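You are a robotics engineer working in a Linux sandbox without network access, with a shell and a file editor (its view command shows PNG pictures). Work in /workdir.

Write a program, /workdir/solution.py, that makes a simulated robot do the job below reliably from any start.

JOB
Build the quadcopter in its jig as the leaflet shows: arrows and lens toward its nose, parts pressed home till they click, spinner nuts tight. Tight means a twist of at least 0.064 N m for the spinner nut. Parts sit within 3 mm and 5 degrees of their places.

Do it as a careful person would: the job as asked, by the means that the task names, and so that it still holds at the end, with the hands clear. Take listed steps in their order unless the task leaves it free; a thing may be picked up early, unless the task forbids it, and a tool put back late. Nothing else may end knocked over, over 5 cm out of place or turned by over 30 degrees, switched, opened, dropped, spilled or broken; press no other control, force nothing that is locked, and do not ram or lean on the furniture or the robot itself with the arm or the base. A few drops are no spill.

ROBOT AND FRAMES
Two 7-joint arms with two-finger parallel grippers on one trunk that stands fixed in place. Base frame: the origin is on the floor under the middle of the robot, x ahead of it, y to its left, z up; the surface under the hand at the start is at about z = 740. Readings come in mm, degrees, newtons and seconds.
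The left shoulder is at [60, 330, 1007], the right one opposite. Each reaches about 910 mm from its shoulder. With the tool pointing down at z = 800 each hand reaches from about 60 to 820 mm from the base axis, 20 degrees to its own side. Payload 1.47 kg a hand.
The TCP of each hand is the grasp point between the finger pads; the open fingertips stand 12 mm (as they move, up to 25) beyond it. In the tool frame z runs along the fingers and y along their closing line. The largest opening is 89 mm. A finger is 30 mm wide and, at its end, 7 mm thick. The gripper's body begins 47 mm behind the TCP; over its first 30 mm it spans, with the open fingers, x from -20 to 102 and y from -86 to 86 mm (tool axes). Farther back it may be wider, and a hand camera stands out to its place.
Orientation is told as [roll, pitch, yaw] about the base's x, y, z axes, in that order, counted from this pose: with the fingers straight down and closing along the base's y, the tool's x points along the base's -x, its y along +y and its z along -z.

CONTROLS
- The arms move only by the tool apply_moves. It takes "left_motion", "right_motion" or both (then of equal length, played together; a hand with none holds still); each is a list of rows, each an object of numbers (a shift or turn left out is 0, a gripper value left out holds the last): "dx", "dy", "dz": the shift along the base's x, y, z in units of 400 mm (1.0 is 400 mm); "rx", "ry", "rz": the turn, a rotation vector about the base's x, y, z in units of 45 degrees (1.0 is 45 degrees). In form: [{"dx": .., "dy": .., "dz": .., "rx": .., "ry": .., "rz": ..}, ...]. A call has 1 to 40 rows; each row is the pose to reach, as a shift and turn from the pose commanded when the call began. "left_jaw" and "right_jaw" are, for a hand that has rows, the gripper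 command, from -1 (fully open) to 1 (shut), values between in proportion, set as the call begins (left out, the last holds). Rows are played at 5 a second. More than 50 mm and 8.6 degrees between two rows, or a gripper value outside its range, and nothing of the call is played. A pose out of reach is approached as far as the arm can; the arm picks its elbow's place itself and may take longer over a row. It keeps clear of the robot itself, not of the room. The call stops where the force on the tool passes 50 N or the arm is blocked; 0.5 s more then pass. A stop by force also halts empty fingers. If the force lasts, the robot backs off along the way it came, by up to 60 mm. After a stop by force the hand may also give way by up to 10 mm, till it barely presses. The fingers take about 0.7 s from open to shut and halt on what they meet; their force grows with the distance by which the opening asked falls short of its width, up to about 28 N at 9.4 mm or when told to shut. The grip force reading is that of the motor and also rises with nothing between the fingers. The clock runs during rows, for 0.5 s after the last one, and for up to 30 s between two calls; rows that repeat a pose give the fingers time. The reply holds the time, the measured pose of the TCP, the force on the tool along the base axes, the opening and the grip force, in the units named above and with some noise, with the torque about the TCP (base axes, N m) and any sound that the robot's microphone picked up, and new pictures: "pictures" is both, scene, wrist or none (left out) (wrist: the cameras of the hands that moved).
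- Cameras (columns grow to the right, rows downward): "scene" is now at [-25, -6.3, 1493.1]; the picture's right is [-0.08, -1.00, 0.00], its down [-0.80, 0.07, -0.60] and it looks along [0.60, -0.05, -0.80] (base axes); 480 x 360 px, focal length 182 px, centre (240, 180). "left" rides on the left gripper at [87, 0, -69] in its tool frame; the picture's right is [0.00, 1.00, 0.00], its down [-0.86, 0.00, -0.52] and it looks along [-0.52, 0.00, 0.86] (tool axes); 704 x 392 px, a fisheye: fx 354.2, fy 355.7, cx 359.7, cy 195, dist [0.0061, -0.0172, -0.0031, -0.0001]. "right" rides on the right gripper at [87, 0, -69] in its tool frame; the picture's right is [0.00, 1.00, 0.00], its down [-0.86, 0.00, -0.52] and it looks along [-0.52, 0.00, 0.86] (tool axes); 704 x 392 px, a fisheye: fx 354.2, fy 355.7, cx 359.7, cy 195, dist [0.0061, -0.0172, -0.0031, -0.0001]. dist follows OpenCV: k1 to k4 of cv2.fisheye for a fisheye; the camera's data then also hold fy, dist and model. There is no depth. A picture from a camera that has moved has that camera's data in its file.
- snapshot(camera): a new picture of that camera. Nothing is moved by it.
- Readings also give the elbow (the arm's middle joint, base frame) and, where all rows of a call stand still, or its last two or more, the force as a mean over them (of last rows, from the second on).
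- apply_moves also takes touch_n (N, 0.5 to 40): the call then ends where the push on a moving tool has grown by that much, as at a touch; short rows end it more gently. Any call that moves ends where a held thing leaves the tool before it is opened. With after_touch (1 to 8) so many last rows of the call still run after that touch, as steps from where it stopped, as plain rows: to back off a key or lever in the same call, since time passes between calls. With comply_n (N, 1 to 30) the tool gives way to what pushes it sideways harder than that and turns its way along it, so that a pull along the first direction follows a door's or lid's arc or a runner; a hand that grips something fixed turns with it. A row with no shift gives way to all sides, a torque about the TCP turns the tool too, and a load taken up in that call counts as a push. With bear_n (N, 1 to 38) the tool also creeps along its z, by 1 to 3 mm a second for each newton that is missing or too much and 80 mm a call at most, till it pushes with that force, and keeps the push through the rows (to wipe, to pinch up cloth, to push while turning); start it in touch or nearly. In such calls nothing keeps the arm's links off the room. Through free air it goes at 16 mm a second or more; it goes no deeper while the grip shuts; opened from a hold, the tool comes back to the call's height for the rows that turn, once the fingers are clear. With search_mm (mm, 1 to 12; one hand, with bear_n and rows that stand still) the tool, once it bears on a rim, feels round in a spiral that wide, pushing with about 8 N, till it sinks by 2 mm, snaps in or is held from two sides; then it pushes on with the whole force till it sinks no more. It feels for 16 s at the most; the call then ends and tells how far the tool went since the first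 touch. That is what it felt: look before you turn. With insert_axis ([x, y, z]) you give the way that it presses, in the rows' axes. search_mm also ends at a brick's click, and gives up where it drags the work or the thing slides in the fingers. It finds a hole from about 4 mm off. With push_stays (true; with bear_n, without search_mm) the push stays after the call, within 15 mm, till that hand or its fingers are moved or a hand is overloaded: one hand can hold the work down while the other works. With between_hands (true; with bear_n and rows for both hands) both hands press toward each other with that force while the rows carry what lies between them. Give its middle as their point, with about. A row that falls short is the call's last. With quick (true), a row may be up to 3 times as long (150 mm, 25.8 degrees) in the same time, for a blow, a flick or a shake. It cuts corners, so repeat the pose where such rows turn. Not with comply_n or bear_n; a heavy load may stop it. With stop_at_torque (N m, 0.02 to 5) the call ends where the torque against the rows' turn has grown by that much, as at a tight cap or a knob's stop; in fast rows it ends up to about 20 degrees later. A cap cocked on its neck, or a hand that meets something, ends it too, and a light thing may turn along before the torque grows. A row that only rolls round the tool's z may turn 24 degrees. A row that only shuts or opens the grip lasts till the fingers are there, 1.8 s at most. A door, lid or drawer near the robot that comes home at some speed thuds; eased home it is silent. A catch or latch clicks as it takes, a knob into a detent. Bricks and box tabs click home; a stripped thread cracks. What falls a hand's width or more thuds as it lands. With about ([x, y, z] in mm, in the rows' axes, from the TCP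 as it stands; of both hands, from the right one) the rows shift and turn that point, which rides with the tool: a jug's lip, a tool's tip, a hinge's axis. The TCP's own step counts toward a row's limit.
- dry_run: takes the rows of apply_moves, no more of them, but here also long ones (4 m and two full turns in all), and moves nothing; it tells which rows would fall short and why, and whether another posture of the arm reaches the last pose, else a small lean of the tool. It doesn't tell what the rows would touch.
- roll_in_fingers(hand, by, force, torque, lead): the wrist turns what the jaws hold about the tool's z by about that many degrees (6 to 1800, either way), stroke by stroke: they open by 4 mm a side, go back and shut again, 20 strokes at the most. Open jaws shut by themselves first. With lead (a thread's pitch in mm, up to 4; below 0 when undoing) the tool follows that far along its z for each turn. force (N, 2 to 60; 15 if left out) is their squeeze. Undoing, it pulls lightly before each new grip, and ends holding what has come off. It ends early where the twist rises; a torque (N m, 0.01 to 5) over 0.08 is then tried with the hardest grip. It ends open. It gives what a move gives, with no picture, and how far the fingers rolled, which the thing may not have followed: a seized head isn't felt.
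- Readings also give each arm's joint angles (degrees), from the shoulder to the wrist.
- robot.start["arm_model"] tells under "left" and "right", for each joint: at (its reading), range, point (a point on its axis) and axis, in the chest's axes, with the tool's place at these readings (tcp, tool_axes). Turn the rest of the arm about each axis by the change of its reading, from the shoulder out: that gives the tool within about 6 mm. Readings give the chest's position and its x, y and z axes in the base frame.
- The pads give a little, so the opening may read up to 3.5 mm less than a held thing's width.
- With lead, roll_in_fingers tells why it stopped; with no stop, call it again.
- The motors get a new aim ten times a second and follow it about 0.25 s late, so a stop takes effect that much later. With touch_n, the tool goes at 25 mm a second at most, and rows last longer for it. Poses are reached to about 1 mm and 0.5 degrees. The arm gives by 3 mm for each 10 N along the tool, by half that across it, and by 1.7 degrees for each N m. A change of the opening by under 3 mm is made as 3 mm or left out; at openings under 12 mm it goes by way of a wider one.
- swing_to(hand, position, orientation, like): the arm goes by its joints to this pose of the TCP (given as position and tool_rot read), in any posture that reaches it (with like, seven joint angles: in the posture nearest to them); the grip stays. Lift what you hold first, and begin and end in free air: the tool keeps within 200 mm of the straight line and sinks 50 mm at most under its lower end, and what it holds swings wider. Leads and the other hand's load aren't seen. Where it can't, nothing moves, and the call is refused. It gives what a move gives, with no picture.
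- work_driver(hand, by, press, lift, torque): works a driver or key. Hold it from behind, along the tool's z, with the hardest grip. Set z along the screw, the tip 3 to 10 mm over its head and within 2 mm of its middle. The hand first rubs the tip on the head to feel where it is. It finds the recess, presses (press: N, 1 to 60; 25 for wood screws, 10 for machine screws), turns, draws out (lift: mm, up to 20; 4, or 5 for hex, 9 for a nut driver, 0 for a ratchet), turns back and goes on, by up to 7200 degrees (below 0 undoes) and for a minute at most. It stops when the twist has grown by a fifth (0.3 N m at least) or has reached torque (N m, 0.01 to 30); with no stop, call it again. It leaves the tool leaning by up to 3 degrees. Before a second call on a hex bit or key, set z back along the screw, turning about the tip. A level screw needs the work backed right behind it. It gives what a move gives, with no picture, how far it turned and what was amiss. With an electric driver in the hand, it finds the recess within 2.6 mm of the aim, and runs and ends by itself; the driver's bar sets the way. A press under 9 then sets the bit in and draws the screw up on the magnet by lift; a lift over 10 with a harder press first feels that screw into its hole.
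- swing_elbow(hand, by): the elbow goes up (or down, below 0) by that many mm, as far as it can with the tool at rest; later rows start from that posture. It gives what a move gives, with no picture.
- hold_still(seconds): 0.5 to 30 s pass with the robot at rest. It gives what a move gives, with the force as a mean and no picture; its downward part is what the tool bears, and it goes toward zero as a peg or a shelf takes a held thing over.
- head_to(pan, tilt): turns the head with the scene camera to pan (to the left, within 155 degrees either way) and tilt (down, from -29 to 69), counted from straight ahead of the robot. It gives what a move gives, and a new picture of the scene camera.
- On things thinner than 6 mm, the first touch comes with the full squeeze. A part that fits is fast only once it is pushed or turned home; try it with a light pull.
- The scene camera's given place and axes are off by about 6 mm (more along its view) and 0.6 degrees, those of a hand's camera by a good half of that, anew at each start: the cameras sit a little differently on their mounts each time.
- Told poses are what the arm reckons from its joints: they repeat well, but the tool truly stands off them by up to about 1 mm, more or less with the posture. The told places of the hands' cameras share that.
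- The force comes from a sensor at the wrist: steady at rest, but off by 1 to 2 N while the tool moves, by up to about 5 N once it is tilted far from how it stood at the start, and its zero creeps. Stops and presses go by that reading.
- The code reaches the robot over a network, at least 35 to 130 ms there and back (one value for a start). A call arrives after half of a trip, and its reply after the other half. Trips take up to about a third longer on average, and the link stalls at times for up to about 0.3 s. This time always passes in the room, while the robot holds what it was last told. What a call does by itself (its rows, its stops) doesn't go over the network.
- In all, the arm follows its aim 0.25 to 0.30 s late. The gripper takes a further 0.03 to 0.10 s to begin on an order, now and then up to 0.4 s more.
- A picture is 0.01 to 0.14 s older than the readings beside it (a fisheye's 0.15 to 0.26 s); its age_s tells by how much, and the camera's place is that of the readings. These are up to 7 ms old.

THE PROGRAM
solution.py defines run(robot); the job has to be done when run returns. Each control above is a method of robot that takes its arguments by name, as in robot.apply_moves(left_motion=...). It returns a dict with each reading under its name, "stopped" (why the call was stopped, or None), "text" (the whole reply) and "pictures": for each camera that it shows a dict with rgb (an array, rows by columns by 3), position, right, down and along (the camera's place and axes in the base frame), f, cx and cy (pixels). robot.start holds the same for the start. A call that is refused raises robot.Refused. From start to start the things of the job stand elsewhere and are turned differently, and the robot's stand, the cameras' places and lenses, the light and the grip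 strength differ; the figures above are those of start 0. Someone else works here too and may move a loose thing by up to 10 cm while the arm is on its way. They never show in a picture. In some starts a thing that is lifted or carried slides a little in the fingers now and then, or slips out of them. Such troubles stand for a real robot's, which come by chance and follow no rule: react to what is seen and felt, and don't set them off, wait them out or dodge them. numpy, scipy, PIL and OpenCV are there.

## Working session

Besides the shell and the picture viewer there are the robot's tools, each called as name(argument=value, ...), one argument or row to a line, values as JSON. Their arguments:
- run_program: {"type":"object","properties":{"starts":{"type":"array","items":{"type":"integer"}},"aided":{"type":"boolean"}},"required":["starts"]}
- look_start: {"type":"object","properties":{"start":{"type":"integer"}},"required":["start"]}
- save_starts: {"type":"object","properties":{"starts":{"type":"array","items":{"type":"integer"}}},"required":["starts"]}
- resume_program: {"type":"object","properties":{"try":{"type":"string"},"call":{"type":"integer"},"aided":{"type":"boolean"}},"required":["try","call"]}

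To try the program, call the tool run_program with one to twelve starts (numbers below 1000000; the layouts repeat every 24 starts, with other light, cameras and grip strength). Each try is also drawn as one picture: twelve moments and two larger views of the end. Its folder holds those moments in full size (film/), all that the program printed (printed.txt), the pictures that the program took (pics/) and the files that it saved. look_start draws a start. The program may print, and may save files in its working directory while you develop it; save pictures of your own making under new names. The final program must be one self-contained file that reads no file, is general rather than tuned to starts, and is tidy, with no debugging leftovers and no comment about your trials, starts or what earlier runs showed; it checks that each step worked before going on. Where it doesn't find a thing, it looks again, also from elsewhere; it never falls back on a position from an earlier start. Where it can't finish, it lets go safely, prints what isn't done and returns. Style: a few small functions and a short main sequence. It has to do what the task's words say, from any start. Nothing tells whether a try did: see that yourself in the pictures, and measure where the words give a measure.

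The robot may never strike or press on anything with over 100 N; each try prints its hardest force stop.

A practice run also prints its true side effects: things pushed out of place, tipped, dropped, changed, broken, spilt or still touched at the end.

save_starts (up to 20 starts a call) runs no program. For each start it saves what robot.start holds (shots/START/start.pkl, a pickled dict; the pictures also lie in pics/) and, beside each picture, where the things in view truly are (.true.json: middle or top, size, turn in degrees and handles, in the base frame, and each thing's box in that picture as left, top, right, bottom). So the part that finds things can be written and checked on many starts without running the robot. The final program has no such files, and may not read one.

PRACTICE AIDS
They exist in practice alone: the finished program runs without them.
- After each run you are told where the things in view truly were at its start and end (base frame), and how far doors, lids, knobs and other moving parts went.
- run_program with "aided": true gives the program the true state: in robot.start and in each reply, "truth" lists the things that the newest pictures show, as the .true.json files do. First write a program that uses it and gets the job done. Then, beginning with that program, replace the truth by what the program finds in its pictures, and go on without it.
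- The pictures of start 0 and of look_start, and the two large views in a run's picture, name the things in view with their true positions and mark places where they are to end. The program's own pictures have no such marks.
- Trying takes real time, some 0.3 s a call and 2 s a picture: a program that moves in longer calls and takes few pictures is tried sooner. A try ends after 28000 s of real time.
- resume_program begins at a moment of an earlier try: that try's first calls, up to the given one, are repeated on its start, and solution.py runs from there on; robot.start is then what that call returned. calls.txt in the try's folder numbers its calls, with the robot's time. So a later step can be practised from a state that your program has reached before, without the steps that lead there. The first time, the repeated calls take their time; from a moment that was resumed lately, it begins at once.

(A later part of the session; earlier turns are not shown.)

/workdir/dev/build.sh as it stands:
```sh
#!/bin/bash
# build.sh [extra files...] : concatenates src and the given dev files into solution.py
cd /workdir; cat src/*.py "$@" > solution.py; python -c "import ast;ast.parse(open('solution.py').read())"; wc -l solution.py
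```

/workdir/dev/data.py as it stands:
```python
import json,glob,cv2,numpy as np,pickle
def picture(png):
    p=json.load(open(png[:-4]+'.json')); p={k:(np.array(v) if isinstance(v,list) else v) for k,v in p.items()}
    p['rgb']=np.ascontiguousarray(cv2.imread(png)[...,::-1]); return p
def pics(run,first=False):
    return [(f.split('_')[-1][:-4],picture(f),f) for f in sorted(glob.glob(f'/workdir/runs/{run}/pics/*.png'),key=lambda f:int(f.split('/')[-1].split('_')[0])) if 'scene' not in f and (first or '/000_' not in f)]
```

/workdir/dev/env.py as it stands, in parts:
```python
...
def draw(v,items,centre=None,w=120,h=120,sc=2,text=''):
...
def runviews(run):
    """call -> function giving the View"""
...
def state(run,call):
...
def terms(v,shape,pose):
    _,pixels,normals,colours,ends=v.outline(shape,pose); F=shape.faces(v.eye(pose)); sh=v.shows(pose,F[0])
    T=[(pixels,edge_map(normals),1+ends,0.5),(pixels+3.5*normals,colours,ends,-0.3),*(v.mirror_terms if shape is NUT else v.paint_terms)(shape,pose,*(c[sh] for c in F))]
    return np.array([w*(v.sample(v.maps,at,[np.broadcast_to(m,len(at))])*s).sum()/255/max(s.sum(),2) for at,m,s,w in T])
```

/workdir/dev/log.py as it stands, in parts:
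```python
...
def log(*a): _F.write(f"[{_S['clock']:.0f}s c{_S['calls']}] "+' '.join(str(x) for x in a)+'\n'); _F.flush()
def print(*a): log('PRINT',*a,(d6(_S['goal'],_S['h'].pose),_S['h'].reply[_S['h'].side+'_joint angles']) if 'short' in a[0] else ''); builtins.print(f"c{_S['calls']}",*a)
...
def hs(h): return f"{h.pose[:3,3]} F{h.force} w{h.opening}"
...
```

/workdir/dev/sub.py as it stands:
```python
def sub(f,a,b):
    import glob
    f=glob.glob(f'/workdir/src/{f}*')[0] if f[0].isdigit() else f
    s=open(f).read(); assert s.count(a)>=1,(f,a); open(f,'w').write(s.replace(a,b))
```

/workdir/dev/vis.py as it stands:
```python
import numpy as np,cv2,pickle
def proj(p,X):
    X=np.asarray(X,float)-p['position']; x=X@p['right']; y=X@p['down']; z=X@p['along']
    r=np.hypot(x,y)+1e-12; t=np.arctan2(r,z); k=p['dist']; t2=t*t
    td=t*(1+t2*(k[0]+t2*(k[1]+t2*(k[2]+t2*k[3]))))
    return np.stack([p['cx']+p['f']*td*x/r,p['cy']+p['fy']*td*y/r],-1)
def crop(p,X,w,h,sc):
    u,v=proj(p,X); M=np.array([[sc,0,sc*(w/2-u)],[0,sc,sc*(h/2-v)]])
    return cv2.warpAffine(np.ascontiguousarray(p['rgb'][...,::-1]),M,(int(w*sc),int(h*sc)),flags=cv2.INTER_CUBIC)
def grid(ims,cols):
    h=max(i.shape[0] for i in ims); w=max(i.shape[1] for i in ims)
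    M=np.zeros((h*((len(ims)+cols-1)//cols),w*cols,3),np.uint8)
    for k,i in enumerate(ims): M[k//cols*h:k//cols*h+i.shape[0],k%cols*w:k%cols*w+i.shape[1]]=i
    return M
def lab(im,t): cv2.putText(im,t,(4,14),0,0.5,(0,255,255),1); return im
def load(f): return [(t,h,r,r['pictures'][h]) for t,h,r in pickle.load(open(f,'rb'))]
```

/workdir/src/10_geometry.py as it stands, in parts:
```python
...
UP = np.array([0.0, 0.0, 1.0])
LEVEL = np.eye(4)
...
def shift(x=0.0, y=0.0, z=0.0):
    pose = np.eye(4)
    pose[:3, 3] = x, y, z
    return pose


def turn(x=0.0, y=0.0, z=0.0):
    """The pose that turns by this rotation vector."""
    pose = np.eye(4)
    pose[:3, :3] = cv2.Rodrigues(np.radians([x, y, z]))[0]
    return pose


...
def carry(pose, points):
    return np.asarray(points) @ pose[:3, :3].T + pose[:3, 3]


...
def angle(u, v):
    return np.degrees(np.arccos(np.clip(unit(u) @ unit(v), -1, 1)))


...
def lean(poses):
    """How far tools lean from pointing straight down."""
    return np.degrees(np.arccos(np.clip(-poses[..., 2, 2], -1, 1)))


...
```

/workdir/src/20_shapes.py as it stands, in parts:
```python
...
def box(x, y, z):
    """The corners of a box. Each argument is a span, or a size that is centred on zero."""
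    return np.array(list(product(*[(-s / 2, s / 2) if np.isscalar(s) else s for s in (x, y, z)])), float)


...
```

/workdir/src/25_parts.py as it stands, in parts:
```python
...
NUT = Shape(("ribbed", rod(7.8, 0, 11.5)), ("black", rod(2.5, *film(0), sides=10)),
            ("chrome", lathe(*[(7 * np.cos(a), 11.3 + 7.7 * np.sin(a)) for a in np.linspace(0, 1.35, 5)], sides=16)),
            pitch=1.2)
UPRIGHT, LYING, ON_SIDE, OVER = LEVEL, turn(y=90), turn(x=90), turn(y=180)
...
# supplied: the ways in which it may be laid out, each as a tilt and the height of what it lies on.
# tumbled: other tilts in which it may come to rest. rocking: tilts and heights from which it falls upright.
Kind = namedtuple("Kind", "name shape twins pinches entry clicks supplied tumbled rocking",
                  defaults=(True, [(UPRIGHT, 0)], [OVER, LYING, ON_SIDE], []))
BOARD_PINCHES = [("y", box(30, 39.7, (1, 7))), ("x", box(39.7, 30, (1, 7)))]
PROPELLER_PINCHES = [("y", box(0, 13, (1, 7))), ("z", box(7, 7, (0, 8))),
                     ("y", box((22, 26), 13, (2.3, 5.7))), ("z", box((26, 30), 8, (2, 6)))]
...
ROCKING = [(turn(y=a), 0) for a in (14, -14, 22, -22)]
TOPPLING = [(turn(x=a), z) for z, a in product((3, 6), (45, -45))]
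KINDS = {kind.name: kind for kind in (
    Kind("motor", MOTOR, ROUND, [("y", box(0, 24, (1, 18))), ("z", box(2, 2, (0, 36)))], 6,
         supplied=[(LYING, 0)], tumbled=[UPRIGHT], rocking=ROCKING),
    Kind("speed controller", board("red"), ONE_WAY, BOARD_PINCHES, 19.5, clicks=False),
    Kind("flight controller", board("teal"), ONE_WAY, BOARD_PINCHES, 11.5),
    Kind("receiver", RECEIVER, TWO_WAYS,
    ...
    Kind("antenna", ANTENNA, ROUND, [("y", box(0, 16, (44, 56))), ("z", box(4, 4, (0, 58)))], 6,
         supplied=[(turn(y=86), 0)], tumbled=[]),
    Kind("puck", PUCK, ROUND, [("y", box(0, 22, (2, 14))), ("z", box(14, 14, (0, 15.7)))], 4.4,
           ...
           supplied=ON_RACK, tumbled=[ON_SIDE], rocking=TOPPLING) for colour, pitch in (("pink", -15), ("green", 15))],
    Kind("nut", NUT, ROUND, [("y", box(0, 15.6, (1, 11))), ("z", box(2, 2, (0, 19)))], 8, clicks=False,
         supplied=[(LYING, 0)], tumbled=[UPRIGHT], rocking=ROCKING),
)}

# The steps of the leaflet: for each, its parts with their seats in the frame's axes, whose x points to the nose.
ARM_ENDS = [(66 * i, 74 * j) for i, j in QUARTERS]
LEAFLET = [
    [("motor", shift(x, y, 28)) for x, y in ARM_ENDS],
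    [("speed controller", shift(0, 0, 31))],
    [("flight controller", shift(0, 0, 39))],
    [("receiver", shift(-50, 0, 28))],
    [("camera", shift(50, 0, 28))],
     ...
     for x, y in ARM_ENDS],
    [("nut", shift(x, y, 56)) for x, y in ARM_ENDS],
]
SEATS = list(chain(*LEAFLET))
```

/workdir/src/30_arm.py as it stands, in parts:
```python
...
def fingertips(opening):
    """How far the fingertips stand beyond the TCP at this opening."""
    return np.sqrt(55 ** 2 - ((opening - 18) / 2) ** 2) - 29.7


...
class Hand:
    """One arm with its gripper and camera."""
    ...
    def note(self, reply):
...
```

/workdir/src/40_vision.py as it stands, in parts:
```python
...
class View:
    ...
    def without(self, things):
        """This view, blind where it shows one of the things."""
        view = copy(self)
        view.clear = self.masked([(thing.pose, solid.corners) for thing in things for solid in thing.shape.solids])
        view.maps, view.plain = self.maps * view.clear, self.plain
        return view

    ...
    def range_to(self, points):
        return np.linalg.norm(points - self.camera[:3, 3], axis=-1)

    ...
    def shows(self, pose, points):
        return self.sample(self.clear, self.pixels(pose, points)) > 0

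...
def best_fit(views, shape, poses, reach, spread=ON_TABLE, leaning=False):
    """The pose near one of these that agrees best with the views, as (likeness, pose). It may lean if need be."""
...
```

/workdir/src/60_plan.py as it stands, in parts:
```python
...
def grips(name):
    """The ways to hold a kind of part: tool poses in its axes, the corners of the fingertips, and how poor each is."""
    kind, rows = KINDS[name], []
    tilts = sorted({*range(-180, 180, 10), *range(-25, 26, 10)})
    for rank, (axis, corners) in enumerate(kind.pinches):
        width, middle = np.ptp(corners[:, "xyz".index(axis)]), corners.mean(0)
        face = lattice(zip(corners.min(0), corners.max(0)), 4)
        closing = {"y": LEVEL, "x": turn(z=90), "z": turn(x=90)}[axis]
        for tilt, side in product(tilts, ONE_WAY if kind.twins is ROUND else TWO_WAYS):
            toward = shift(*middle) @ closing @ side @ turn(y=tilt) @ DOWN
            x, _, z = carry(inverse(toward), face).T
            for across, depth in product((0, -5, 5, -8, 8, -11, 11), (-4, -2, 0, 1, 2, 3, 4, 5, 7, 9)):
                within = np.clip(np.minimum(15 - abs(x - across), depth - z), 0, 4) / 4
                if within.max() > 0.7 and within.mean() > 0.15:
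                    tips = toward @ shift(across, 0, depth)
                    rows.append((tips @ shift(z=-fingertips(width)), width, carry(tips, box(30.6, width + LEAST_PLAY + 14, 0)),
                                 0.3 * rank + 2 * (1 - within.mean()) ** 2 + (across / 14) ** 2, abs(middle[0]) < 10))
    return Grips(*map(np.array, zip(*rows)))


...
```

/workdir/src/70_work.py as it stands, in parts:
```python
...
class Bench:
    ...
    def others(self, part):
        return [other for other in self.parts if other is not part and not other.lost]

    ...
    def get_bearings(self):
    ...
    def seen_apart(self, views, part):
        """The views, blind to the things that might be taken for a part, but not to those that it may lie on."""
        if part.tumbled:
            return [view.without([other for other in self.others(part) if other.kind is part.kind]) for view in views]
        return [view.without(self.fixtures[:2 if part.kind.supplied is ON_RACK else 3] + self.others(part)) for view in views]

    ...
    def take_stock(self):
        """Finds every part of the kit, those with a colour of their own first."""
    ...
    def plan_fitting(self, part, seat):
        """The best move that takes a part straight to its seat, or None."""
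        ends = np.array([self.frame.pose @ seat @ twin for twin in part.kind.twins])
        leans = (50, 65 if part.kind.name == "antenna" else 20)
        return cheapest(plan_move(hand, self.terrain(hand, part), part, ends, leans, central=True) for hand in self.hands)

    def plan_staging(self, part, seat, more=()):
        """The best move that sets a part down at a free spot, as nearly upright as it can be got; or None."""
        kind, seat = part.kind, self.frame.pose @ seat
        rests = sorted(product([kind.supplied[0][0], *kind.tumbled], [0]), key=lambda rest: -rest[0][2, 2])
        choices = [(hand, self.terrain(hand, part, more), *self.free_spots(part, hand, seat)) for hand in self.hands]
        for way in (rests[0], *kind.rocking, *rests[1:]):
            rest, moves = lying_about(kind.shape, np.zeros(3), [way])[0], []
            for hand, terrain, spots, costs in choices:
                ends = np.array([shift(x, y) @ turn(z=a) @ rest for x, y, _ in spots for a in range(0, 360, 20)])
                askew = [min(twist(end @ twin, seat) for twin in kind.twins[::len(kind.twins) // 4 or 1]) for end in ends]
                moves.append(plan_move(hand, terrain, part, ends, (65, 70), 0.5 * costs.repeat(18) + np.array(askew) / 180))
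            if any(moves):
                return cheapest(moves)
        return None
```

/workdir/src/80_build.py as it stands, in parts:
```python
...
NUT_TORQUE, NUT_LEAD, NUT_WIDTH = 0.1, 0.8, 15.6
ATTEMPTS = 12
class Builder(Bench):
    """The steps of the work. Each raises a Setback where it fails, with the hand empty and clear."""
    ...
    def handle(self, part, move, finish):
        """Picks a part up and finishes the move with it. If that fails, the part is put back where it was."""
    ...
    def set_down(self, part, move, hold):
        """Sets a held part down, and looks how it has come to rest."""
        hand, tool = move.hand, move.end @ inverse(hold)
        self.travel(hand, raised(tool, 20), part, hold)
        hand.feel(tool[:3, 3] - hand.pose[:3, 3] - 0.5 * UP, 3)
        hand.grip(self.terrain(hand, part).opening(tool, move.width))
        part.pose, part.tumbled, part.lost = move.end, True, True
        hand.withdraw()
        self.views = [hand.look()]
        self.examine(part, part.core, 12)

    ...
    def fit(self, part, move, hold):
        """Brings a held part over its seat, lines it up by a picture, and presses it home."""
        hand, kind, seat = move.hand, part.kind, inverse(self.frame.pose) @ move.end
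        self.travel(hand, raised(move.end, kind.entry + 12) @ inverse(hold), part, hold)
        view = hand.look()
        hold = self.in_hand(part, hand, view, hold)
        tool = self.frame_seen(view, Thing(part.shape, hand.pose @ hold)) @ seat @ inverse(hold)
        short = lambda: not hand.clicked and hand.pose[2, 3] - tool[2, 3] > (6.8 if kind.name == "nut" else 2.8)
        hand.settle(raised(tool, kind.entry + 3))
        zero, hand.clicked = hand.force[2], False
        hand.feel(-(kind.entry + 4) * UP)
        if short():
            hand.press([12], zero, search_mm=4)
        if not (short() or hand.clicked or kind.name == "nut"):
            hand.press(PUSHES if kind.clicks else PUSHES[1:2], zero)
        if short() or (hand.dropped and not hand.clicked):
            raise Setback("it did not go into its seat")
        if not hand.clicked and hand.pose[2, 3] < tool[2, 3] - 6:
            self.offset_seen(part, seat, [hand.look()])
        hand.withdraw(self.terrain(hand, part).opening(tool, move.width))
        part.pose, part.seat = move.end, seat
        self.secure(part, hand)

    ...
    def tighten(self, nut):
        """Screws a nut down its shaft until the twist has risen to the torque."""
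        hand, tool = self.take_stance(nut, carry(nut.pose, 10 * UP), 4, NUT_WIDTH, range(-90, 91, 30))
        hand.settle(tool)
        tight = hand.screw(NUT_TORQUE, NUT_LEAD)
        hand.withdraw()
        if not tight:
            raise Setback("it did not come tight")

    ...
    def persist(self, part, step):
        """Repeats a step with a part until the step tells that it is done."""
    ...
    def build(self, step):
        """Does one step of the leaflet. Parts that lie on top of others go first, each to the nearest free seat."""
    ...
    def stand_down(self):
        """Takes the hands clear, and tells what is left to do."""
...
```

View /workdir/v/a.png

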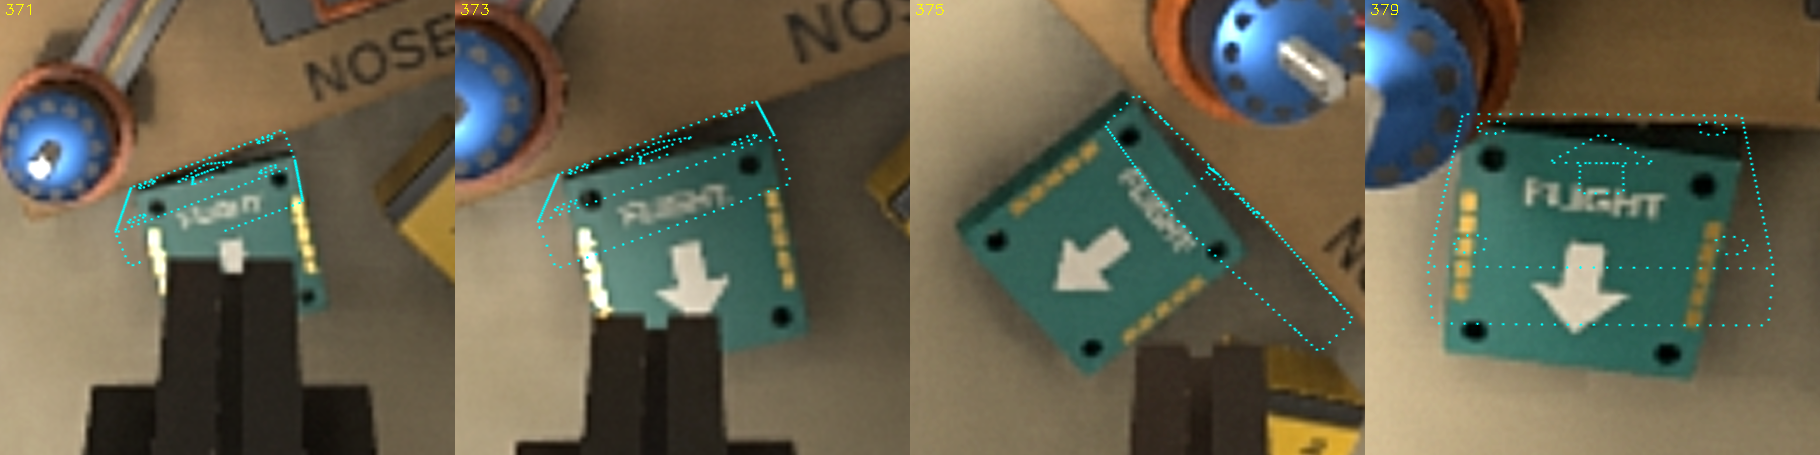

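```bash
cd /workdir; python - <<'E'
exec(open('dev/sub.py').read())
sub('25',"TOPPLING = [(turn(x=a), z) for z, a in product((3, 6), (45, -45))]","TOPPLING = [(turn(x=a), z) for z, a in product((0, 1), (47, -47))]")
sub('25','("z", box(7, 7, (0, 8)))','("z", box(9, 12, (0, 8)))')
sub('60',"(-4, -2, 0, 1, 2, 3, 4, 5, 7, 9)","(-3, -2, 0, 1, 2, 3, 4, 5, 7, 9)")
sub('80',"- 0.5 * UP, 3)","- 1.5 * UP, 3)")
E
cat > /tmp/a.py <<'E'
exec(open('dev/env.py').read())
def show(m):
    if not m: print(None); return
    print(m.hand.side,f'lean {lean(m.start@m.grip):.0f}>{lean(m.end@m.grip):.0f} w{m.width:.0f} cost{m.cost:.1f} end',m.end[:3,3],f'tilt{angle(m.end[:3,2],UP):.0f} tip',carry(m.grip,fingertips(m.width)*UP), 'low',carry(m.end,KINDS['pink propeller'].shape.corners)[:,2].min())
for c in (584,610,640):
    b=state('033_start0',c)
    p=[p for p in b.parts if 'prop' in p.kind.name and abs(p.pose[2,2])<.5][0]
    t=time.time(); show(b.plan_staging(p,SEATS[12][1])); print(time.time()-t)
E
python /tmp/a.py; sed -n 1,12p dev/x2.py | cut -c1-200; dev/l 034_start0 610 700 150 | grep "move\|examine"
```

```text
right lean 0>0 w4 cost2.5 end [411.37   3.76 746.57] tilt90 tip [36. -5.  4.] low 740.0
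0.9104099273681641
left lean 0>43 w8 cost3.2 end [388.12  -2.24 745.75] tilt47 tip [0. 2. 4.] low 741.0
0.42661428451538086
left lean 0>43 w8 cost3.2 end [388.12  -2.24 745.75] tilt47 tip [0. 2. 4.] low 741.0
0.39322543144226074
def run(robot):
    L,R=Hand(robot,'left'),Hand(robot,'right'); J=shift(664.7,-30.4,740)@turn(z=180)
    h=R
    if robot.start['clock']>400:
        for k in range(6):
            r=robot.roll_in_fingers(hand='right',by=360,force=15,torque=0.07,lead=1.0); h.note(r); show(h,'roll'); truth(h,'nut',np.array((599,-104)))
        pickle.dump(LOG,open('log.pkl','wb')); return
    trav(L,overhead(520,330,330))
    def prop(near,dest,w=7):
        trav(h,overhead(near[0],near[1],260),rest=2); t=truth(h,'pink',np.array(near))
        P=shift(*t['centre'][:2],t['centre'][2]-4)@turn(z=t['yaw'])
        G=[top(0,0.8,y,0,13) for y in (0,180)]; g=G[best(h,[(P@g,) for g in G])]
c618] examine True pink propeller@[387.1 -2 746.6] tilt90 0.67 truth[388 -2 747] yaw-56.0 tilt91
c618] move set_down pink propeller@[387.1 -2 746.6] tilt90 left lean 0>45 w8 cost3.2 end [388.2 -2.2 747.6] tilt45 tip [0 0 4]
c638] examine True pink propeller@[394.4 4.5 746.6] tilt90 0.72 truth[395 5 747] yaw-40.0 tilt91
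c638] move set_down pink propeller@[394.4 4.5 746.6] tilt90 left lean 0>45 w8 cost3.2 end [388.2 -2.2 747.6] tilt45 tip [0 0 4]
c660] examine True pink propeller@[393.6 4.7 746.6] tilt90 0.73 truth[395 5 747] yaw-40.0 tilt89
c660] move set_down pink propeller@[393.6 4.7 746.6] tilt90 left lean 0>45 w8 cost3.2 end [391.8 2.2 747.6] tilt45 tip [0 0 4]
c678] examine True pink propeller@[386.1 -4.4 746.6] tilt90 0.69 truth[387 -4 747] yaw-40.0 tilt91
c678] move set_down pink propeller@[386.1 -4.4 746.6] tilt90 left lean 0>45 w8 cost3.2 end [388.2 -2.2 747.6] tilt45 tip [0 0 4]
```

```bash
cd /workdir; python - <<'E'
exec(open('dev/sub.py').read())
sub('25',"TOPPLING = [(turn(x=a), z) for z, a in product((0, 1), (47, -47))]","TOPPLING = [(turn(x=a), 0.5) for a in (47, -47)]")
E
cat > dev/y1.py <<'E'

def _run(robot):
    b=Builder(robot); b.get_bearings(); b.take_stock()
    b.build([LEAFLET[0][3]]); b.build([LEAFLET[-2][3]]); 
    def screw(h,torque,lead):
        log('SCREW call',_S['calls']-2)
        for by,tq in ((360,0.07),(360,0.1),(360,0.1),(360,0.1),(360,0.1)):
            r=h.robot.roll_in_fingers(hand=h.side,by=by,force=15,torque=tq,lead=lead); h.note(r); h.aim=h.pose
            log('  roll',hs(h),r[h.side+'_joint angles'],r[h.side+'_moment'],r['text'].partition('fingers rolled')[2][:130].replace('\n',' '))
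            if h.stopped: return 'torque asked' in h.stopped
    Hand.screw=screw
    global ATTEMPTS; ATTEMPTS=4
    try: b.build([LEAFLET[-1][3]])
    except Setback: pass
    for p in b.parts:
        for k in range(3):
            if 'prop' in p.kind.name and abs(p.pose[2,2])<.5: b.persist(p,lambda:b.handle(p,b.plan_staging(p,LEVEL),b.set_down) or True)
    b.stand_down()
E
dev/build.sh dev/log.py dev/y1.py
```

```text
1695 solution.py
```

run_program(
  starts=[0,3],
  aided=true,
)

```text
start 0: the program ran to its end; ended at 625 s after 303 calls; force stops 0; side effects: none; picture: runs/035_start0/film.png
truly, at the start (base frame, mm): green propeller middle [517.0, -252.0, 750.0], turned -115.0 degrees; pink propeller middle [714.0, -222.0, 753.0], turned -64.0 degrees; green propeller middle [579.0, -229.0, 750.0], turned -105.0 degrees; pink propeller middle [644.0, -223.0, 750.0], turned -101.0 degrees; speed controller middle [437.0, -31.0, 744.0], turned -105.0 degrees; brushless motor middle [891.0, -339.0, 752.0], turned 12.0 degrees; spinner nut middle [523.0, -365.0, 748.0], turned -16.0 degrees; brushless motor middle [463.0, -156.0, 752.0], turned 15.0 degrees; spinner nut middle [368.0, -271.0, 748.0], turned 131.0 degrees; brushless motor middle [693.0, -411.0, 752.0], turned 0.0 degrees; spinner nut middle [716.0, -329.0, 748.0], turned -146.0 degrees; brushless motor middle [833.0, -324.0, 752.0], turned 7.0 degrees; spinner nut middle [472.0, -100.0, 748.0], turned 7.0 degrees; flight controller middle [743.0, 12.0, 744.0], turned -14.0 degrees; nose camera middle [380.0, 184.0, 750.0], turned 96.0 degrees; radio receiver middle [544.0, 201.0, 749.0], turned -25.0 degrees
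truly, at the end (base frame, mm): green propeller middle [517.0, -252.0, 750.0], turned -115.0 degrees; pink propeller middle [680.0, 44.0, 792.0], turned -41.0 degrees; green propeller middle [579.0, -229.0, 750.0], turned -105.0 degrees; pink propeller middle [644.0, -223.0, 750.0], turned -101.0 degrees; speed controller middle [437.0, -31.0, 744.0], turned -105.0 degrees; spinner nut middle [523.0, -365.0, 748.0], turned -16.0 degrees; brushless motor middle [681.0, 44.0, 786.0], turned 100.0 degrees; spinner nut middle [368.0, -271.0, 748.0], turned 131.0 degrees; brushless motor middle [693.0, -411.0, 752.0], turned 0.0 degrees; spinner nut middle [716.0, -329.0, 748.0], turned -146.0 degrees; brushless motor middle [833.0, -324.0, 752.0], turned 7.0 degrees; spinner nut middle [470.0, 255.0, 750.0], turned 67.0 degrees; flight controller middle [743.0, 12.0, 744.0], turned -14.0 degrees; nose camera middle [380.0, 184.0, 750.0], turned 96.0 degrees; radio receiver middle [544.0, 201.0, 749.0], turned -25.0 degrees; top deck middle [566.0, 140.0, 755.0], turned -90.0 degrees
c207 Trying the pink propeller again: no hand can get at it.
c262 Trying the nut again: no way to grip it was found.
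c276 Trying the nut again: it does not lie where it was expected.
c299 Trying the nut again: the fingers did not get hold of it.
c305 Not fitted: 3 x motor, 1 x speed controller, 1 x flight controller, 1 x receiver, 1 x camera, 1 x deck, 1 x puck, 1 x antenna, 1 x battery, 1 x pink propeller, 2 x green propeller, 4 x nut.

start 3: the program ran to its end; ended at 543 s after 260 calls; force stops 0; side effects: none; picture: runs/035_start3/film.png
truly, at the start (base frame, mm): green propeller middle [527.0, -84.0, 753.0], turned -98.0 degrees; pink propeller middle [623.0, -85.0, 750.0], turned -94.0 degrees; green propeller middle [557.0, -64.0, 750.0], turned -122.0 degrees; pink propeller middle [678.0, -82.0, 753.0], turned -70.0 degrees; speed controller middle [443.0, 207.0, 744.0], turned 8.0 degrees; brushless motor middle [403.0, 118.0, 752.0], turned 103.0 degrees; spinner nut middle [720.0, -303.0, 748.0], turned 75.0 degrees; brushless motor middle [602.0, -364.0, 752.0], turned 145.0 degrees; spinner nut middle [704.0, -185.0, 748.0], turned -12.0 degrees; brushless motor middle [421.0, -148.0, 752.0], turned 39.0 degrees; spinner nut middle [464.0, -318.0, 748.0], turned -50.0 degrees; brushless motor middle [565.0, -253.0, 752.0], turned 150.0 degrees; spinner nut middle [727.0, 134.0, 748.0], turned 107.0 degrees; flight controller middle [809.0, 381.0, 744.0], turned -157.0 degrees; nose camera middle [682.0, 317.0, 750.0], turned -112.0 degrees; radio receiver middle [634.0, 409.0, 749.0], turned -75.0 degrees
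truly, at the end (base frame, mm): green propeller middle [343.0, 98.0, 744.0], turned -77.0 degrees; pink propeller middle [623.0, -85.0, 750.0], turned -94.0 degrees; green propeller middle [557.0, -64.0, 750.0], turned -122.0 degrees; speed controller middle [443.0, 207.0, 744.0], turned 8.0 degrees; brushless motor middle [681.0, 194.0, 786.0], turned -109.0 degrees; brushless motor middle [602.0, -364.0, 752.0], turned 145.0 degrees; brushless motor middle [421.0, -148.0, 752.0], turned 39.0 degrees; spinner nut middle [464.0, -318.0, 748.0], turned -50.0 degrees; brushless motor middle [565.0, -253.0, 752.0], turned 150.0 degrees; spinner nut middle [727.0, 134.0, 748.0], turned 107.0 degrees; flight controller middle [809.0, 381.0, 744.0], turned -157.0 degrees; nose camera middle [682.0, 317.0, 750.0], turned -112.0 degrees; radio receiver middle [634.0, 409.0, 749.0], turned -75.0 degrees; top deck middle [566.0, 290.0, 755.0], turned -90.0 degrees; drone battery middle [486.0, 108.0, 751.0], turned -63.0 degrees; navigation puck middle [558.0, -179.0, 748.0], turned 72.0 degrees
c165 Trying the pink propeller again: it slipped out of the fingers.
c197 Trying the nut again: no way to grip it was found.
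c201 Trying the nut again: no way to grip it was found.
c205 Trying the nut again: no way to grip it was found.
c209 Trying the nut again: no way to grip it was found.
c262 Not fitted: 3 x motor, 1 x speed controller, 1 x flight controller, 1 x receiver, 1 x camera, 1 x deck, 1 x puck, 1 x antenna, 1 x battery, 1 x pink propeller, 2 x green propeller, 4 x nut.
```

```bash
cd /workdir; dev/l 035_start0 150 305 170 | grep -v "feel False"; echo; dev/l 035_start3 125 265 170| grep -v "feel False"
```

```text
c160] feel True [404.7 -152.2 765.9] F[0.6 -0.3 0.4] w1.3
c165] examine True pink propeller@[370.8 -137 746.6] tilt90 0.70 truth[371 -137 747] yaw-22.0 tilt89
c165] move set_down pink propeller@[370.8 -137 746.6] tilt90 left lean 0>43 w8 cost3.7 end [468.1 297.8 745.3] tilt47 tip [0 3 4]
c170] sight [-0.2 -0.2 0 0 0 -0.1] 0.63 pink propeller@[370.6 -137.2 746.6] tilt90 truth[371 -137 747] yaw-22.0 tilt89
c180] feel True [457.8 285.4 769 ] F[-2.7 0.4 -2.1] w8.1
c186] examine True pink propeller@[467.5 298.3 744.2] tilt0 0.76 truth[466 299 744] yaw-40.0 tilt180
c186] move fit pink propeller@[467.5 298.3 744.2] tilt0 left lean 0>0 w13 cost1.2 end [680.7 43.3 788.2] tilt0 tip [0 0 1]
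c189] sight [-1.3 -0.1 0 0 0 0.1] 0.81 pink propeller@[466.1 298.2 744.2] tilt0 truth[466 299 744] yaw-40.0 tilt180
c197] in hand [0.1 0.2 -0.1 0 -0.5 -0.3] 0.72 [680.9 43.5 820.1] truth[682 43 821] yaw-41.0 tilt180
c204] press ((20,), np.float64(-0.1)) {} False (20, np.float64(20.0)) [679.1 44.6 813.6] F[1.2 -0.1 2.4] w12.7
c207] offset 2.4 0.76 [680.7 43.3 792.2] truth[680 44 792] yaw-42.0 tilt180
c207] push home
c207] PRINT Trying the pink propeller again: no hand can get at it 
c213] examine True pink propeller@[679.2 43.2 792.4] tilt3 0.76 truth[680 44 792] yaw-42.0 tilt180
c213] move fit pink propeller@[679.2 43.2 792.4] tilt3 left lean 3>0 w13 cost1.6 end [680.7 43.3 788.2] tilt0 tip [0 0 1]
c216] sight [0.1 0.2 0 0 0 0.1] 0.78 pink propeller@[679.3 43.4 792.4] tilt3 truth[680 44 792] yaw-42.0 tilt180
c224] in hand [0.4 -0.1 0 0 0 -5.5] 0.76 [681 42.8 820.4] truth[681 42 820] yaw-36.0 tilt178
c228] press ((20,), np.float64(0.0)) {} False (20, np.float64(20.0)) [679.8 44 815.6] F[0.5 0.3 2.7] w12.7
c231] offset 0.2 0.75 [680.7 43.3 792.2] truth[680 44 792] yaw-41.0 tilt180
c231] move set_down nut@[471.1 -100.3 747.8] tilt90 left lean 10>66 w16 cost3.8 end [470.7 261.2 741.9] tilt14 tip [-3.9 0 16.5]
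c236] sight [0 -0.6 0 0 0 -0.5] 0.66 nut@[471.2 -100.9 747.8] tilt90 truth[472 -100 748] yaw7.0 tilt90
c249] feel True [478.7 274.9 778.5] F[2 1.6 2.1] w15.1
c256] examine False ('nut', array([470 , 260 , 747.5])) 0.39 truth[470 260 750] yaw58.0 tilt0
c262] examine True nut@[375.9 183.8 752.1] tilt60 0.45 truth[470 260 750] yaw58.0 tilt0
c262] PRINT Trying the nut again: no way to grip it was found 
c268] examine False ('nut', array([470.7, 261.5, 747.8])) 0.40 truth[470 260 750] yaw58.0 tilt0
c272] examine True nut@[381.6 179.5 774.9] tilt54 0.61 truth[470 260 750] yaw58.0 tilt0
c272] move fit nut@[381.6 179.5 774.9] tilt54 left lean 44>10 w16 cost1.7 end [680.7 43.3 796.2] tilt0 tip [4.1 0 0.2]
c276] PRINT Trying the nut again: it does not lie where it was expected 
c283] examine False ('nut', array([374 , 183.8, 747.8])) 0.38 truth[470 260 750] yaw58.0 tilt0
c287] examine True nut@[470.3 263.7 747.8] tilt90 0.49 truth[470 260 750] yaw58.0 tilt0
c287] move set_down nut@[470.3 263.7 747.8] tilt90 left lean 60>16 w16 cost4.1 end [471.4 260 741.9] tilt14 tip [-6.9 0 2 ]
c294] sight [0.9 2.4 0 0 0 -2.1] 0.43 nut@[471.6 266.1 747.8] tilt90 truth[470 260 750] yaw58.0 tilt0
c297] close False 15.6 [471.9 280.8 767.6] F[1.7 1.4 1.6] w0.0
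c299] PRINT Trying the nut again: the fingers did not get hold of it 
c305] PRINT Not fitted: 3 x motor, 1 x speed controller, 1 x flight controller, 1 x receiver, 1 x camera, 1 x deck, 1 x puck, 1 x antenna, 1 x battery, 1 x pink propeller
c305] END real 452 cpu 152 pics 69

c130] sight [-0.4 0.7 0 0 0 -0.1] 0.68 pink propeller@[677.2 -81.5 752.6] tilt90 truth[678 -82 753] yaw-70.0 tilt89
c143] feel True [324.1 121.6 766.8] F[-0.3 -0.4 0.3] w1.4
c150] examine True pink propeller@[347.9 97.6 746.6] tilt90 0.69 truth[348 97 747] yaw-41.0 tilt89
c150] move set_down pink propeller@[347.9 97.6 746.6] tilt90 right lean 0>43 w8 cost4.2 end [347.1 99.5 745.3] tilt47 tip [0 3 4]
c155] sight [0 -0.5 0 0 0 -0.4] 0.71 pink propeller@[347.9 97.1 746.6] tilt90 truth[348 97 747] yaw-41.0 tilt89
c165] STOP right the held thing left the tool; the commanded pose is now the [341.8 96.3 817.5] [0 -0.7 -0.4] 0.0
c165] PRINT Trying the pink propeller again: it slipped out of the fingers 
c173] examine True pink propeller@[325.9 92.1 744.2] tilt0 0.82 truth[326 91 744] yaw93.0 tilt0
c173] move fit pink propeller@[325.9 92.1 744.2] tilt0 left lean 5>5 w13 cost1.3 end [680.7 194.6 787.5] tilt0 tip [0.2 0 2 ]
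c176] sight [-0.1 -0.2 0 0 0 -0.1] 0.81 pink propeller@[325.8 91.8 744.2] tilt0 truth[326 91 744] yaw93.0 tilt0
c187] in hand [0.3 -0.5 0 -0.7 -0.3 -6.9] 0.70 [681.8 194.2 819.4] truth[681 194 819] yaw145.0 tilt0
c192] feel True [681.6 192.3 815.3] F[-0.2 0.5 0.5] w12.9
c194] press ((20,), np.float64(-0.2)) {} False (20, np.float64(18.6)) [681.1 192.4 815.3] F[2.6 0.3 1.6] w12.9
c197] offset 0.4 0.77 [680.7 194.6 791.5] truth[680 194 792] yaw138.0 tilt0
c197] PRINT Trying the nut again: no way to grip it was found 
c201] examine True nut@[726.9 135.3 747.8] tilt90 0.70 truth[727 134 748] yaw107.0 tilt90
c201] PRINT Trying the nut again: no way to grip it was found 
c205] examine True nut@[727.1 135.7 747.8] tilt90 0.65 truth[727 134 748] yaw107.0 tilt90
c205] PRINT Trying the nut again: no way to grip it was found 
c209] examine True nut@[728.5 136 747.8] tilt90 0.69 truth[727 134 748] yaw107.0 tilt90
c209] PRINT Trying the nut again: no way to grip it was found 
c213] examine True nut@[726.8 135.4 747.8] tilt90 0.66 truth[727 134 748] yaw107.0 tilt90
c213] move set_down green propeller@[527 -83.7 752.6] tilt90 right lean 10>10 w4 cost3.5 end [350 96 746.6] tilt90 tip [36.6 -2.6 4 ]
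c220] sight [0.1 0.2 0 0 0 -0.1] 0.68 green propeller@[527.2 -83.4 752.6] tilt90 truth[527 -84 753] yaw-98.0 tilt91
c231] feel True [317.2 100.1 769.7] F[-0.4 0 0.1] w1.4
c238] examine True green propeller@[350 102.3 746.6] tilt90 0.68 truth[350 103 747] yaw-179.0 tilt89
c238] move set_down green propeller@[350 102.3 746.6] tilt90 right lean 0>43 w8 cost4.3 end [347.1 99.5 745.3] tilt47 tip [0 3 4]
c243] sight [-0.2 0 0 0 0 0.2] 0.72 green propeller@[349.9 102.3 746.6] tilt90 truth[350 103 747] yaw-179.0 tilt89
c258] examine True green propeller@[343.4 98.6 744.2] tilt0 0.77 truth[343 98 744] yaw-77.0 tilt0
c262] PRINT Not fitted: 3 x motor, 1 x speed controller, 1 x flight controller, 1 x receiver, 1 x camera, 1 x deck, 1 x puck, 1 x antenna, 1 x battery, 1 x pink propeller
c262] END real 378 cpu 117 pics 53
```

```bash
cd /workdir; cat > /tmp/a.py <<'E'
exec(open('dev/env.py').read())
ims=[]
def add(run,lo,hi,pose):
    V=runviews(run)
    for k in sorted(V):
        if lo<=k<=hi:
            v=V[k](); c=carry(pose,NUT.middle); r=v.range_to(c)
            if v.shows(pose,NUT.corners).mean()<.6 or r>300: continue
            s,p=best_fit([v],NUT,[pose],2)
            w=int(55*200/r)
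            ims.append(cv2.resize(draw(v,[(NUT,p)] if len(ims)%2 else [],c,w,w,260/w,f'{k} {s:.2f}'),(260,260))); print(k,round(r),terms(v,NUT,p))
add('035_start0',250,296,shift(470,260,740))
add('034_start0',1064,1078,shift(430,-119,740))
add('034_start0',1084,1086,shift(550,-105,816.5))
add('034_start0',1090,1126,shift(549,-104,799))
cv2.imwrite('v/a.png',grid(ims[:18],6))
E
rm -f v/a.png; python /tmp/a.py
```

```text
252 191 [ 0.21 -0.    0.3  -0.02 -0.    0.01 -0.04]
256 225 [ 0.09 -0.01  0.27 -0.15 -0.    0.02 -0.04]
260 270 [ 0.22 -0.    0.24 -0.01 -0.    0.01 -0.06]
262 270 [ 0.22 -0.    0.24 -0.01 -0.    0.01 -0.06]
266 225 [ 0.08 -0.    0.31 -0.11 -0.    0.01 -0.06]
268 225 [ 0.14 -0.01  0.47 -0.08 -0.    0.01 -0.06]
270 265 [ 0.13 -0.    0.19 -0.03 -0.    0.02 -0.07]
272 265 [ 0.13 -0.    0.16 -0.02 -0.    0.01 -0.07]
276 264 [ 0.23 -0.    0.65 -0.02 -0.    0.04 -0.06]
281 269 [ 0.12 -0.    0.18 -0.03 -0.    0.01 -0.05]
283 269 [ 0.12 -0.    0.19 -0.03 -0.    0.01 -0.05]
285 223 [ 0.15 -0.    0.3  -0.18 -0.    0.02 -0.04]
287 224 [ 0.18 -0.01  0.42 -0.06 -0.    0.01 -0.06]
294 182 [ 0.18 -0.    0.33 -0.04 -0.    0.01 -0.03]
1066 176 [ 0.19 -0.    0.37 -0.04 -0.    0.01 -0.04]
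1070 219 [ 0.1  -0.02  0.11 -0.02 -0.    0.   -0.03]
1075 171 [ 0.26 -0.    0.55 -0.09 -0.    0.01 -0.04]
1085 130 [ 0.19 -0.02  0.35 -0.02 -0.1   0.07 -0.02]
1094 174 [ 0.15 -0.02  0.36 -0.05 -0.01  0.03 -0.04]
1110 239 [ 0.18 -0.    0.23 -0.02 -0.    0.02 -0.02]
1118 162 [ 0.22 -0.    0.37 -0.03 -0.    0.06 -0.02]
1126 178 [ 0.22 -0.01  0.28 -0.03 -0.    0.01 -0.01]
```

View /workdir/v/a.png

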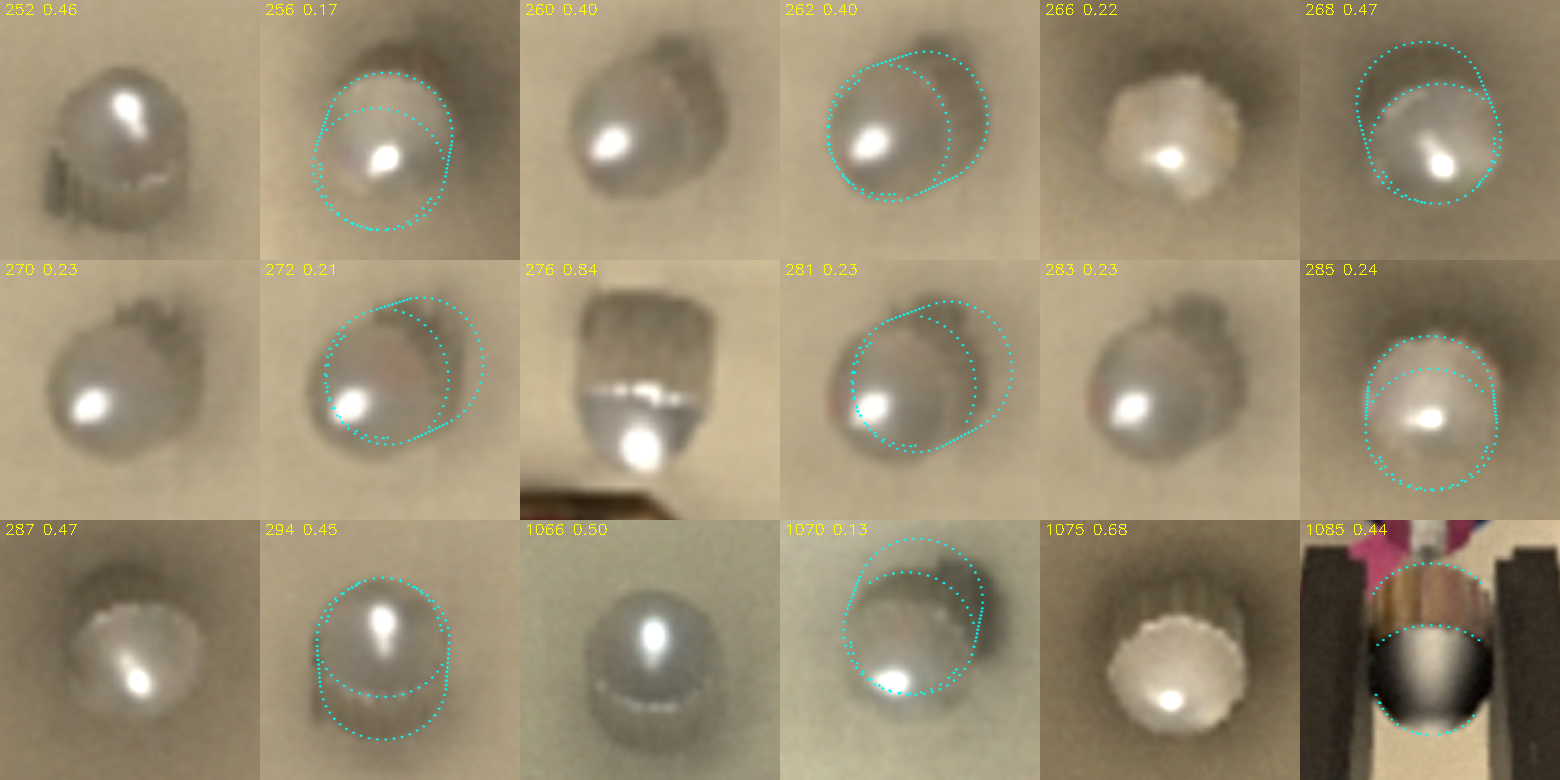

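```bash
cd /workdir; python - <<'E'
exec(open('dev/sub.py').read())
sub('25','''("z", box(2, 2, (0, 19)))], 8, clicks=False,
         supplied=[(LYING, 0)], tumbled=[UPRIGHT], rocking=ROCKING),''','''("z", box(2, 2, (0, 19)))], 4.5, clicks=False,
         supplied=[(LYING, 0)], tumbled=[UPRIGHT], most_lean=65),''')
sub('25','''supplied=[(turn(y=86), 0)], tumbled=[]),''','''supplied=[(turn(y=86), 0)], tumbled=[], most_lean=65),''')
sub('25','''tumbled rocking",
                  defaults=(True, [(UPRIGHT, 0)], [OVER, LYING, ON_SIDE], []))''','''tumbled rocking most_lean",
                  defaults=(True, [(UPRIGHT, 0)], [OVER, LYING, ON_SIDE], [], 20))''')
sub('25','''from which it falls upright.
''','''from which it falls upright.
# most_lean: how far the hand that fits it may lean.
''')
sub('25','''[("nut", shift(x, y, 56)) for''','''[("nut", shift(x, y, 59.5)) for''')
sub('25','''whose x points to the nose.
''','''whose x points to the nose.
# The seat of a nut is the place where its thread takes.
''')
sub('70','''        leans = (50, 65 if part.kind.name == "antenna" else 20)
''','''        leans = 50, part.kind.most_lean
''')
sub('70','''0.5 * costs.repeat(18) + np.array(askew) / 180))''','''0.5 * costs.repeat(18) + np.array(askew) / 180 + ends[:, 0, 2]))''')
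sub('70','''            return [view.without([other for other in self.others(part) if other.kind is part.kind]) for view in views]''','''            apart = [other for other in self.others(part) if other.seat is None or other.kind is part.kind]
            return [view.without(apart) for view in views]''')
sub('80','''> (6.8 if kind.name == "nut" else 2.8)''','''> 2.8''')
sub('80','''carry(nut.pose, 10 * UP), 4, NUT_WIDTH''','''carry(nut.pose, 6.5 * UP), 4, NUT_WIDTH''')
E
cat > /tmp/a.py <<'E'
exec(open('dev/env.py').read())
def show(m):
    if not m: print('  ',None); return
    print('  ',m.hand.side,f'lean {lean(m.start@m.grip):.0f}>{lean(m.end@m.grip):.0f} w{m.width:.0f} cost{m.cost:.1f} end',m.end[:3,3],m.end[:3,2],'tip',carry(m.grip,fingertips(m.width)*UP))
b=state('034_start0',1047)
for dx in (0,50):
  if dx:
    for t in b.fixtures[:2]+[p for p in b.parts if p.seat is not None]: t.pose=shift(dx)@t.pose
  for p,(n,s) in zip([p for p in b.parts if p.kind.name=='nut'],LEAFLET[-1]):
    print(p.middle,p.pose[:3,2],(b.frame.pose@s)[:3,3]); t=time.time()
    m=b.plan_fitting(p,s); show(m)
    if not m:
        m=b.plan_staging(p,s); show(m); p0=p.pose; p.pose=m.end; show(b.plan_fitting(p,s)); p.pose=p0
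    print(round(time.time()-t,1))
E
python /tmp/a.py
```

```text
[ 470.93 -100.54  747.8 ] [0.99 0.13 0.  ] [ 548.36 -104.48  800.19]
   None
   left lean 10>10 w16 cost0.1 end [415.75 -20.   747.8 ] [-1.  0.  0.] tip [3.94 0.   6.69]
   right lean 40>50 w16 cost4.2 end [ 548.36 -104.48  800.19] [ 0. -0.  1.] tip [3.21 0.   2.17]
0.7
[ 521.93 -365.63  747.8 ] [ 0.96 -0.29  0.  ] [548.54  43.52 800.19]
   None
   right lean 10>0 w19 cost0.7 end [415.4  -18.03 747.8 ] [-0.94 -0.34  0.  ] tip [ 4.  -0.   9.5]
   left lean 40>50 w16 cost3.0 end [548.54  43.52 800.19] [ 0. -0.  1.] tip [ 3.61  0.   -1.41]
0.5
[ 715.52 -329.98  747.8 ] [-0.83 -0.55 -0.  ] [ 680.36 -104.64  800.05]
   right lean 50>40 w16 cost4.7 end [ 680.36 -104.64  800.05] [ 0. -0.  1.] tip [-6.13  0.    0.86]
0.1
[ 367.66 -271.64  747.8 ] [-0.68  0.73 -0.  ] [680.54  43.36 800.05]
   None
   right lean 20>20 w16 cost0.3 end [415.75 -20.   747.8 ] [-1.  0.  0.] tip [ 2.05  0.   12.07]
   right lean 40>50 w16 cost3.0 end [680.54  43.36 800.05] [ 0. -0.  1.] tip [ 3.61  0.   -1.41]
0.5
[ 470.93 -100.54  747.8 ] [0.99 0.13 0.  ] [ 598.36 -104.48  800.19]
   None
   left lean 10>10 w16 cost0.1 end [415.75 -20.   747.8 ] [-1.  0.  0.] tip [3.94 0.   6.69]
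   right lean 40>50 w16 cost4.0 end [ 598.36 -104.48  800.19] [ 0. -0.  1.] tip [3.21 0.   2.17]
0.6
[ 521.93 -365.63  747.8 ] [ 0.96 -0.29  0.  ] [598.54  43.52 800.19]
   None
   right lean 10>0 w19 cost0.7 end [415.4  -18.03 747.8 ] [-0.94 -0.34  0.  ] tip [ 4.  -0.   9.5]
   left lean 40>50 w16 cost2.9 end [598.54  43.52 800.19] [ 0. -0.  1.] tip [ 3.61  0.   -1.41]
0.5
[ 715.52 -329.98  747.8 ] [-0.83 -0.55 -0.  ] [ 730.36 -104.64  800.05]
   None
   right lean 0>0 w16 cost0.1 end [415.75 -40.   747.8 ] [-1.  0.  0.] tip [4. 0. 6.]
   None
0.5
[ 367.66 -271.64  747.8 ] [-0.68  0.73 -0.  ] [730.54  43.36 800.05]
   None
   right lean 20>20 w16 cost0.3 end [415.75 -20.   747.8 ] [-1.  0.  0.] tip [ 2.05  0.   12.07]
   left lean 40>50 w16 cost4.4 end [730.54  43.36 800.05] [ 0. -0.  1.] tip [ 3.61  0.   -1.41]
0.5
```

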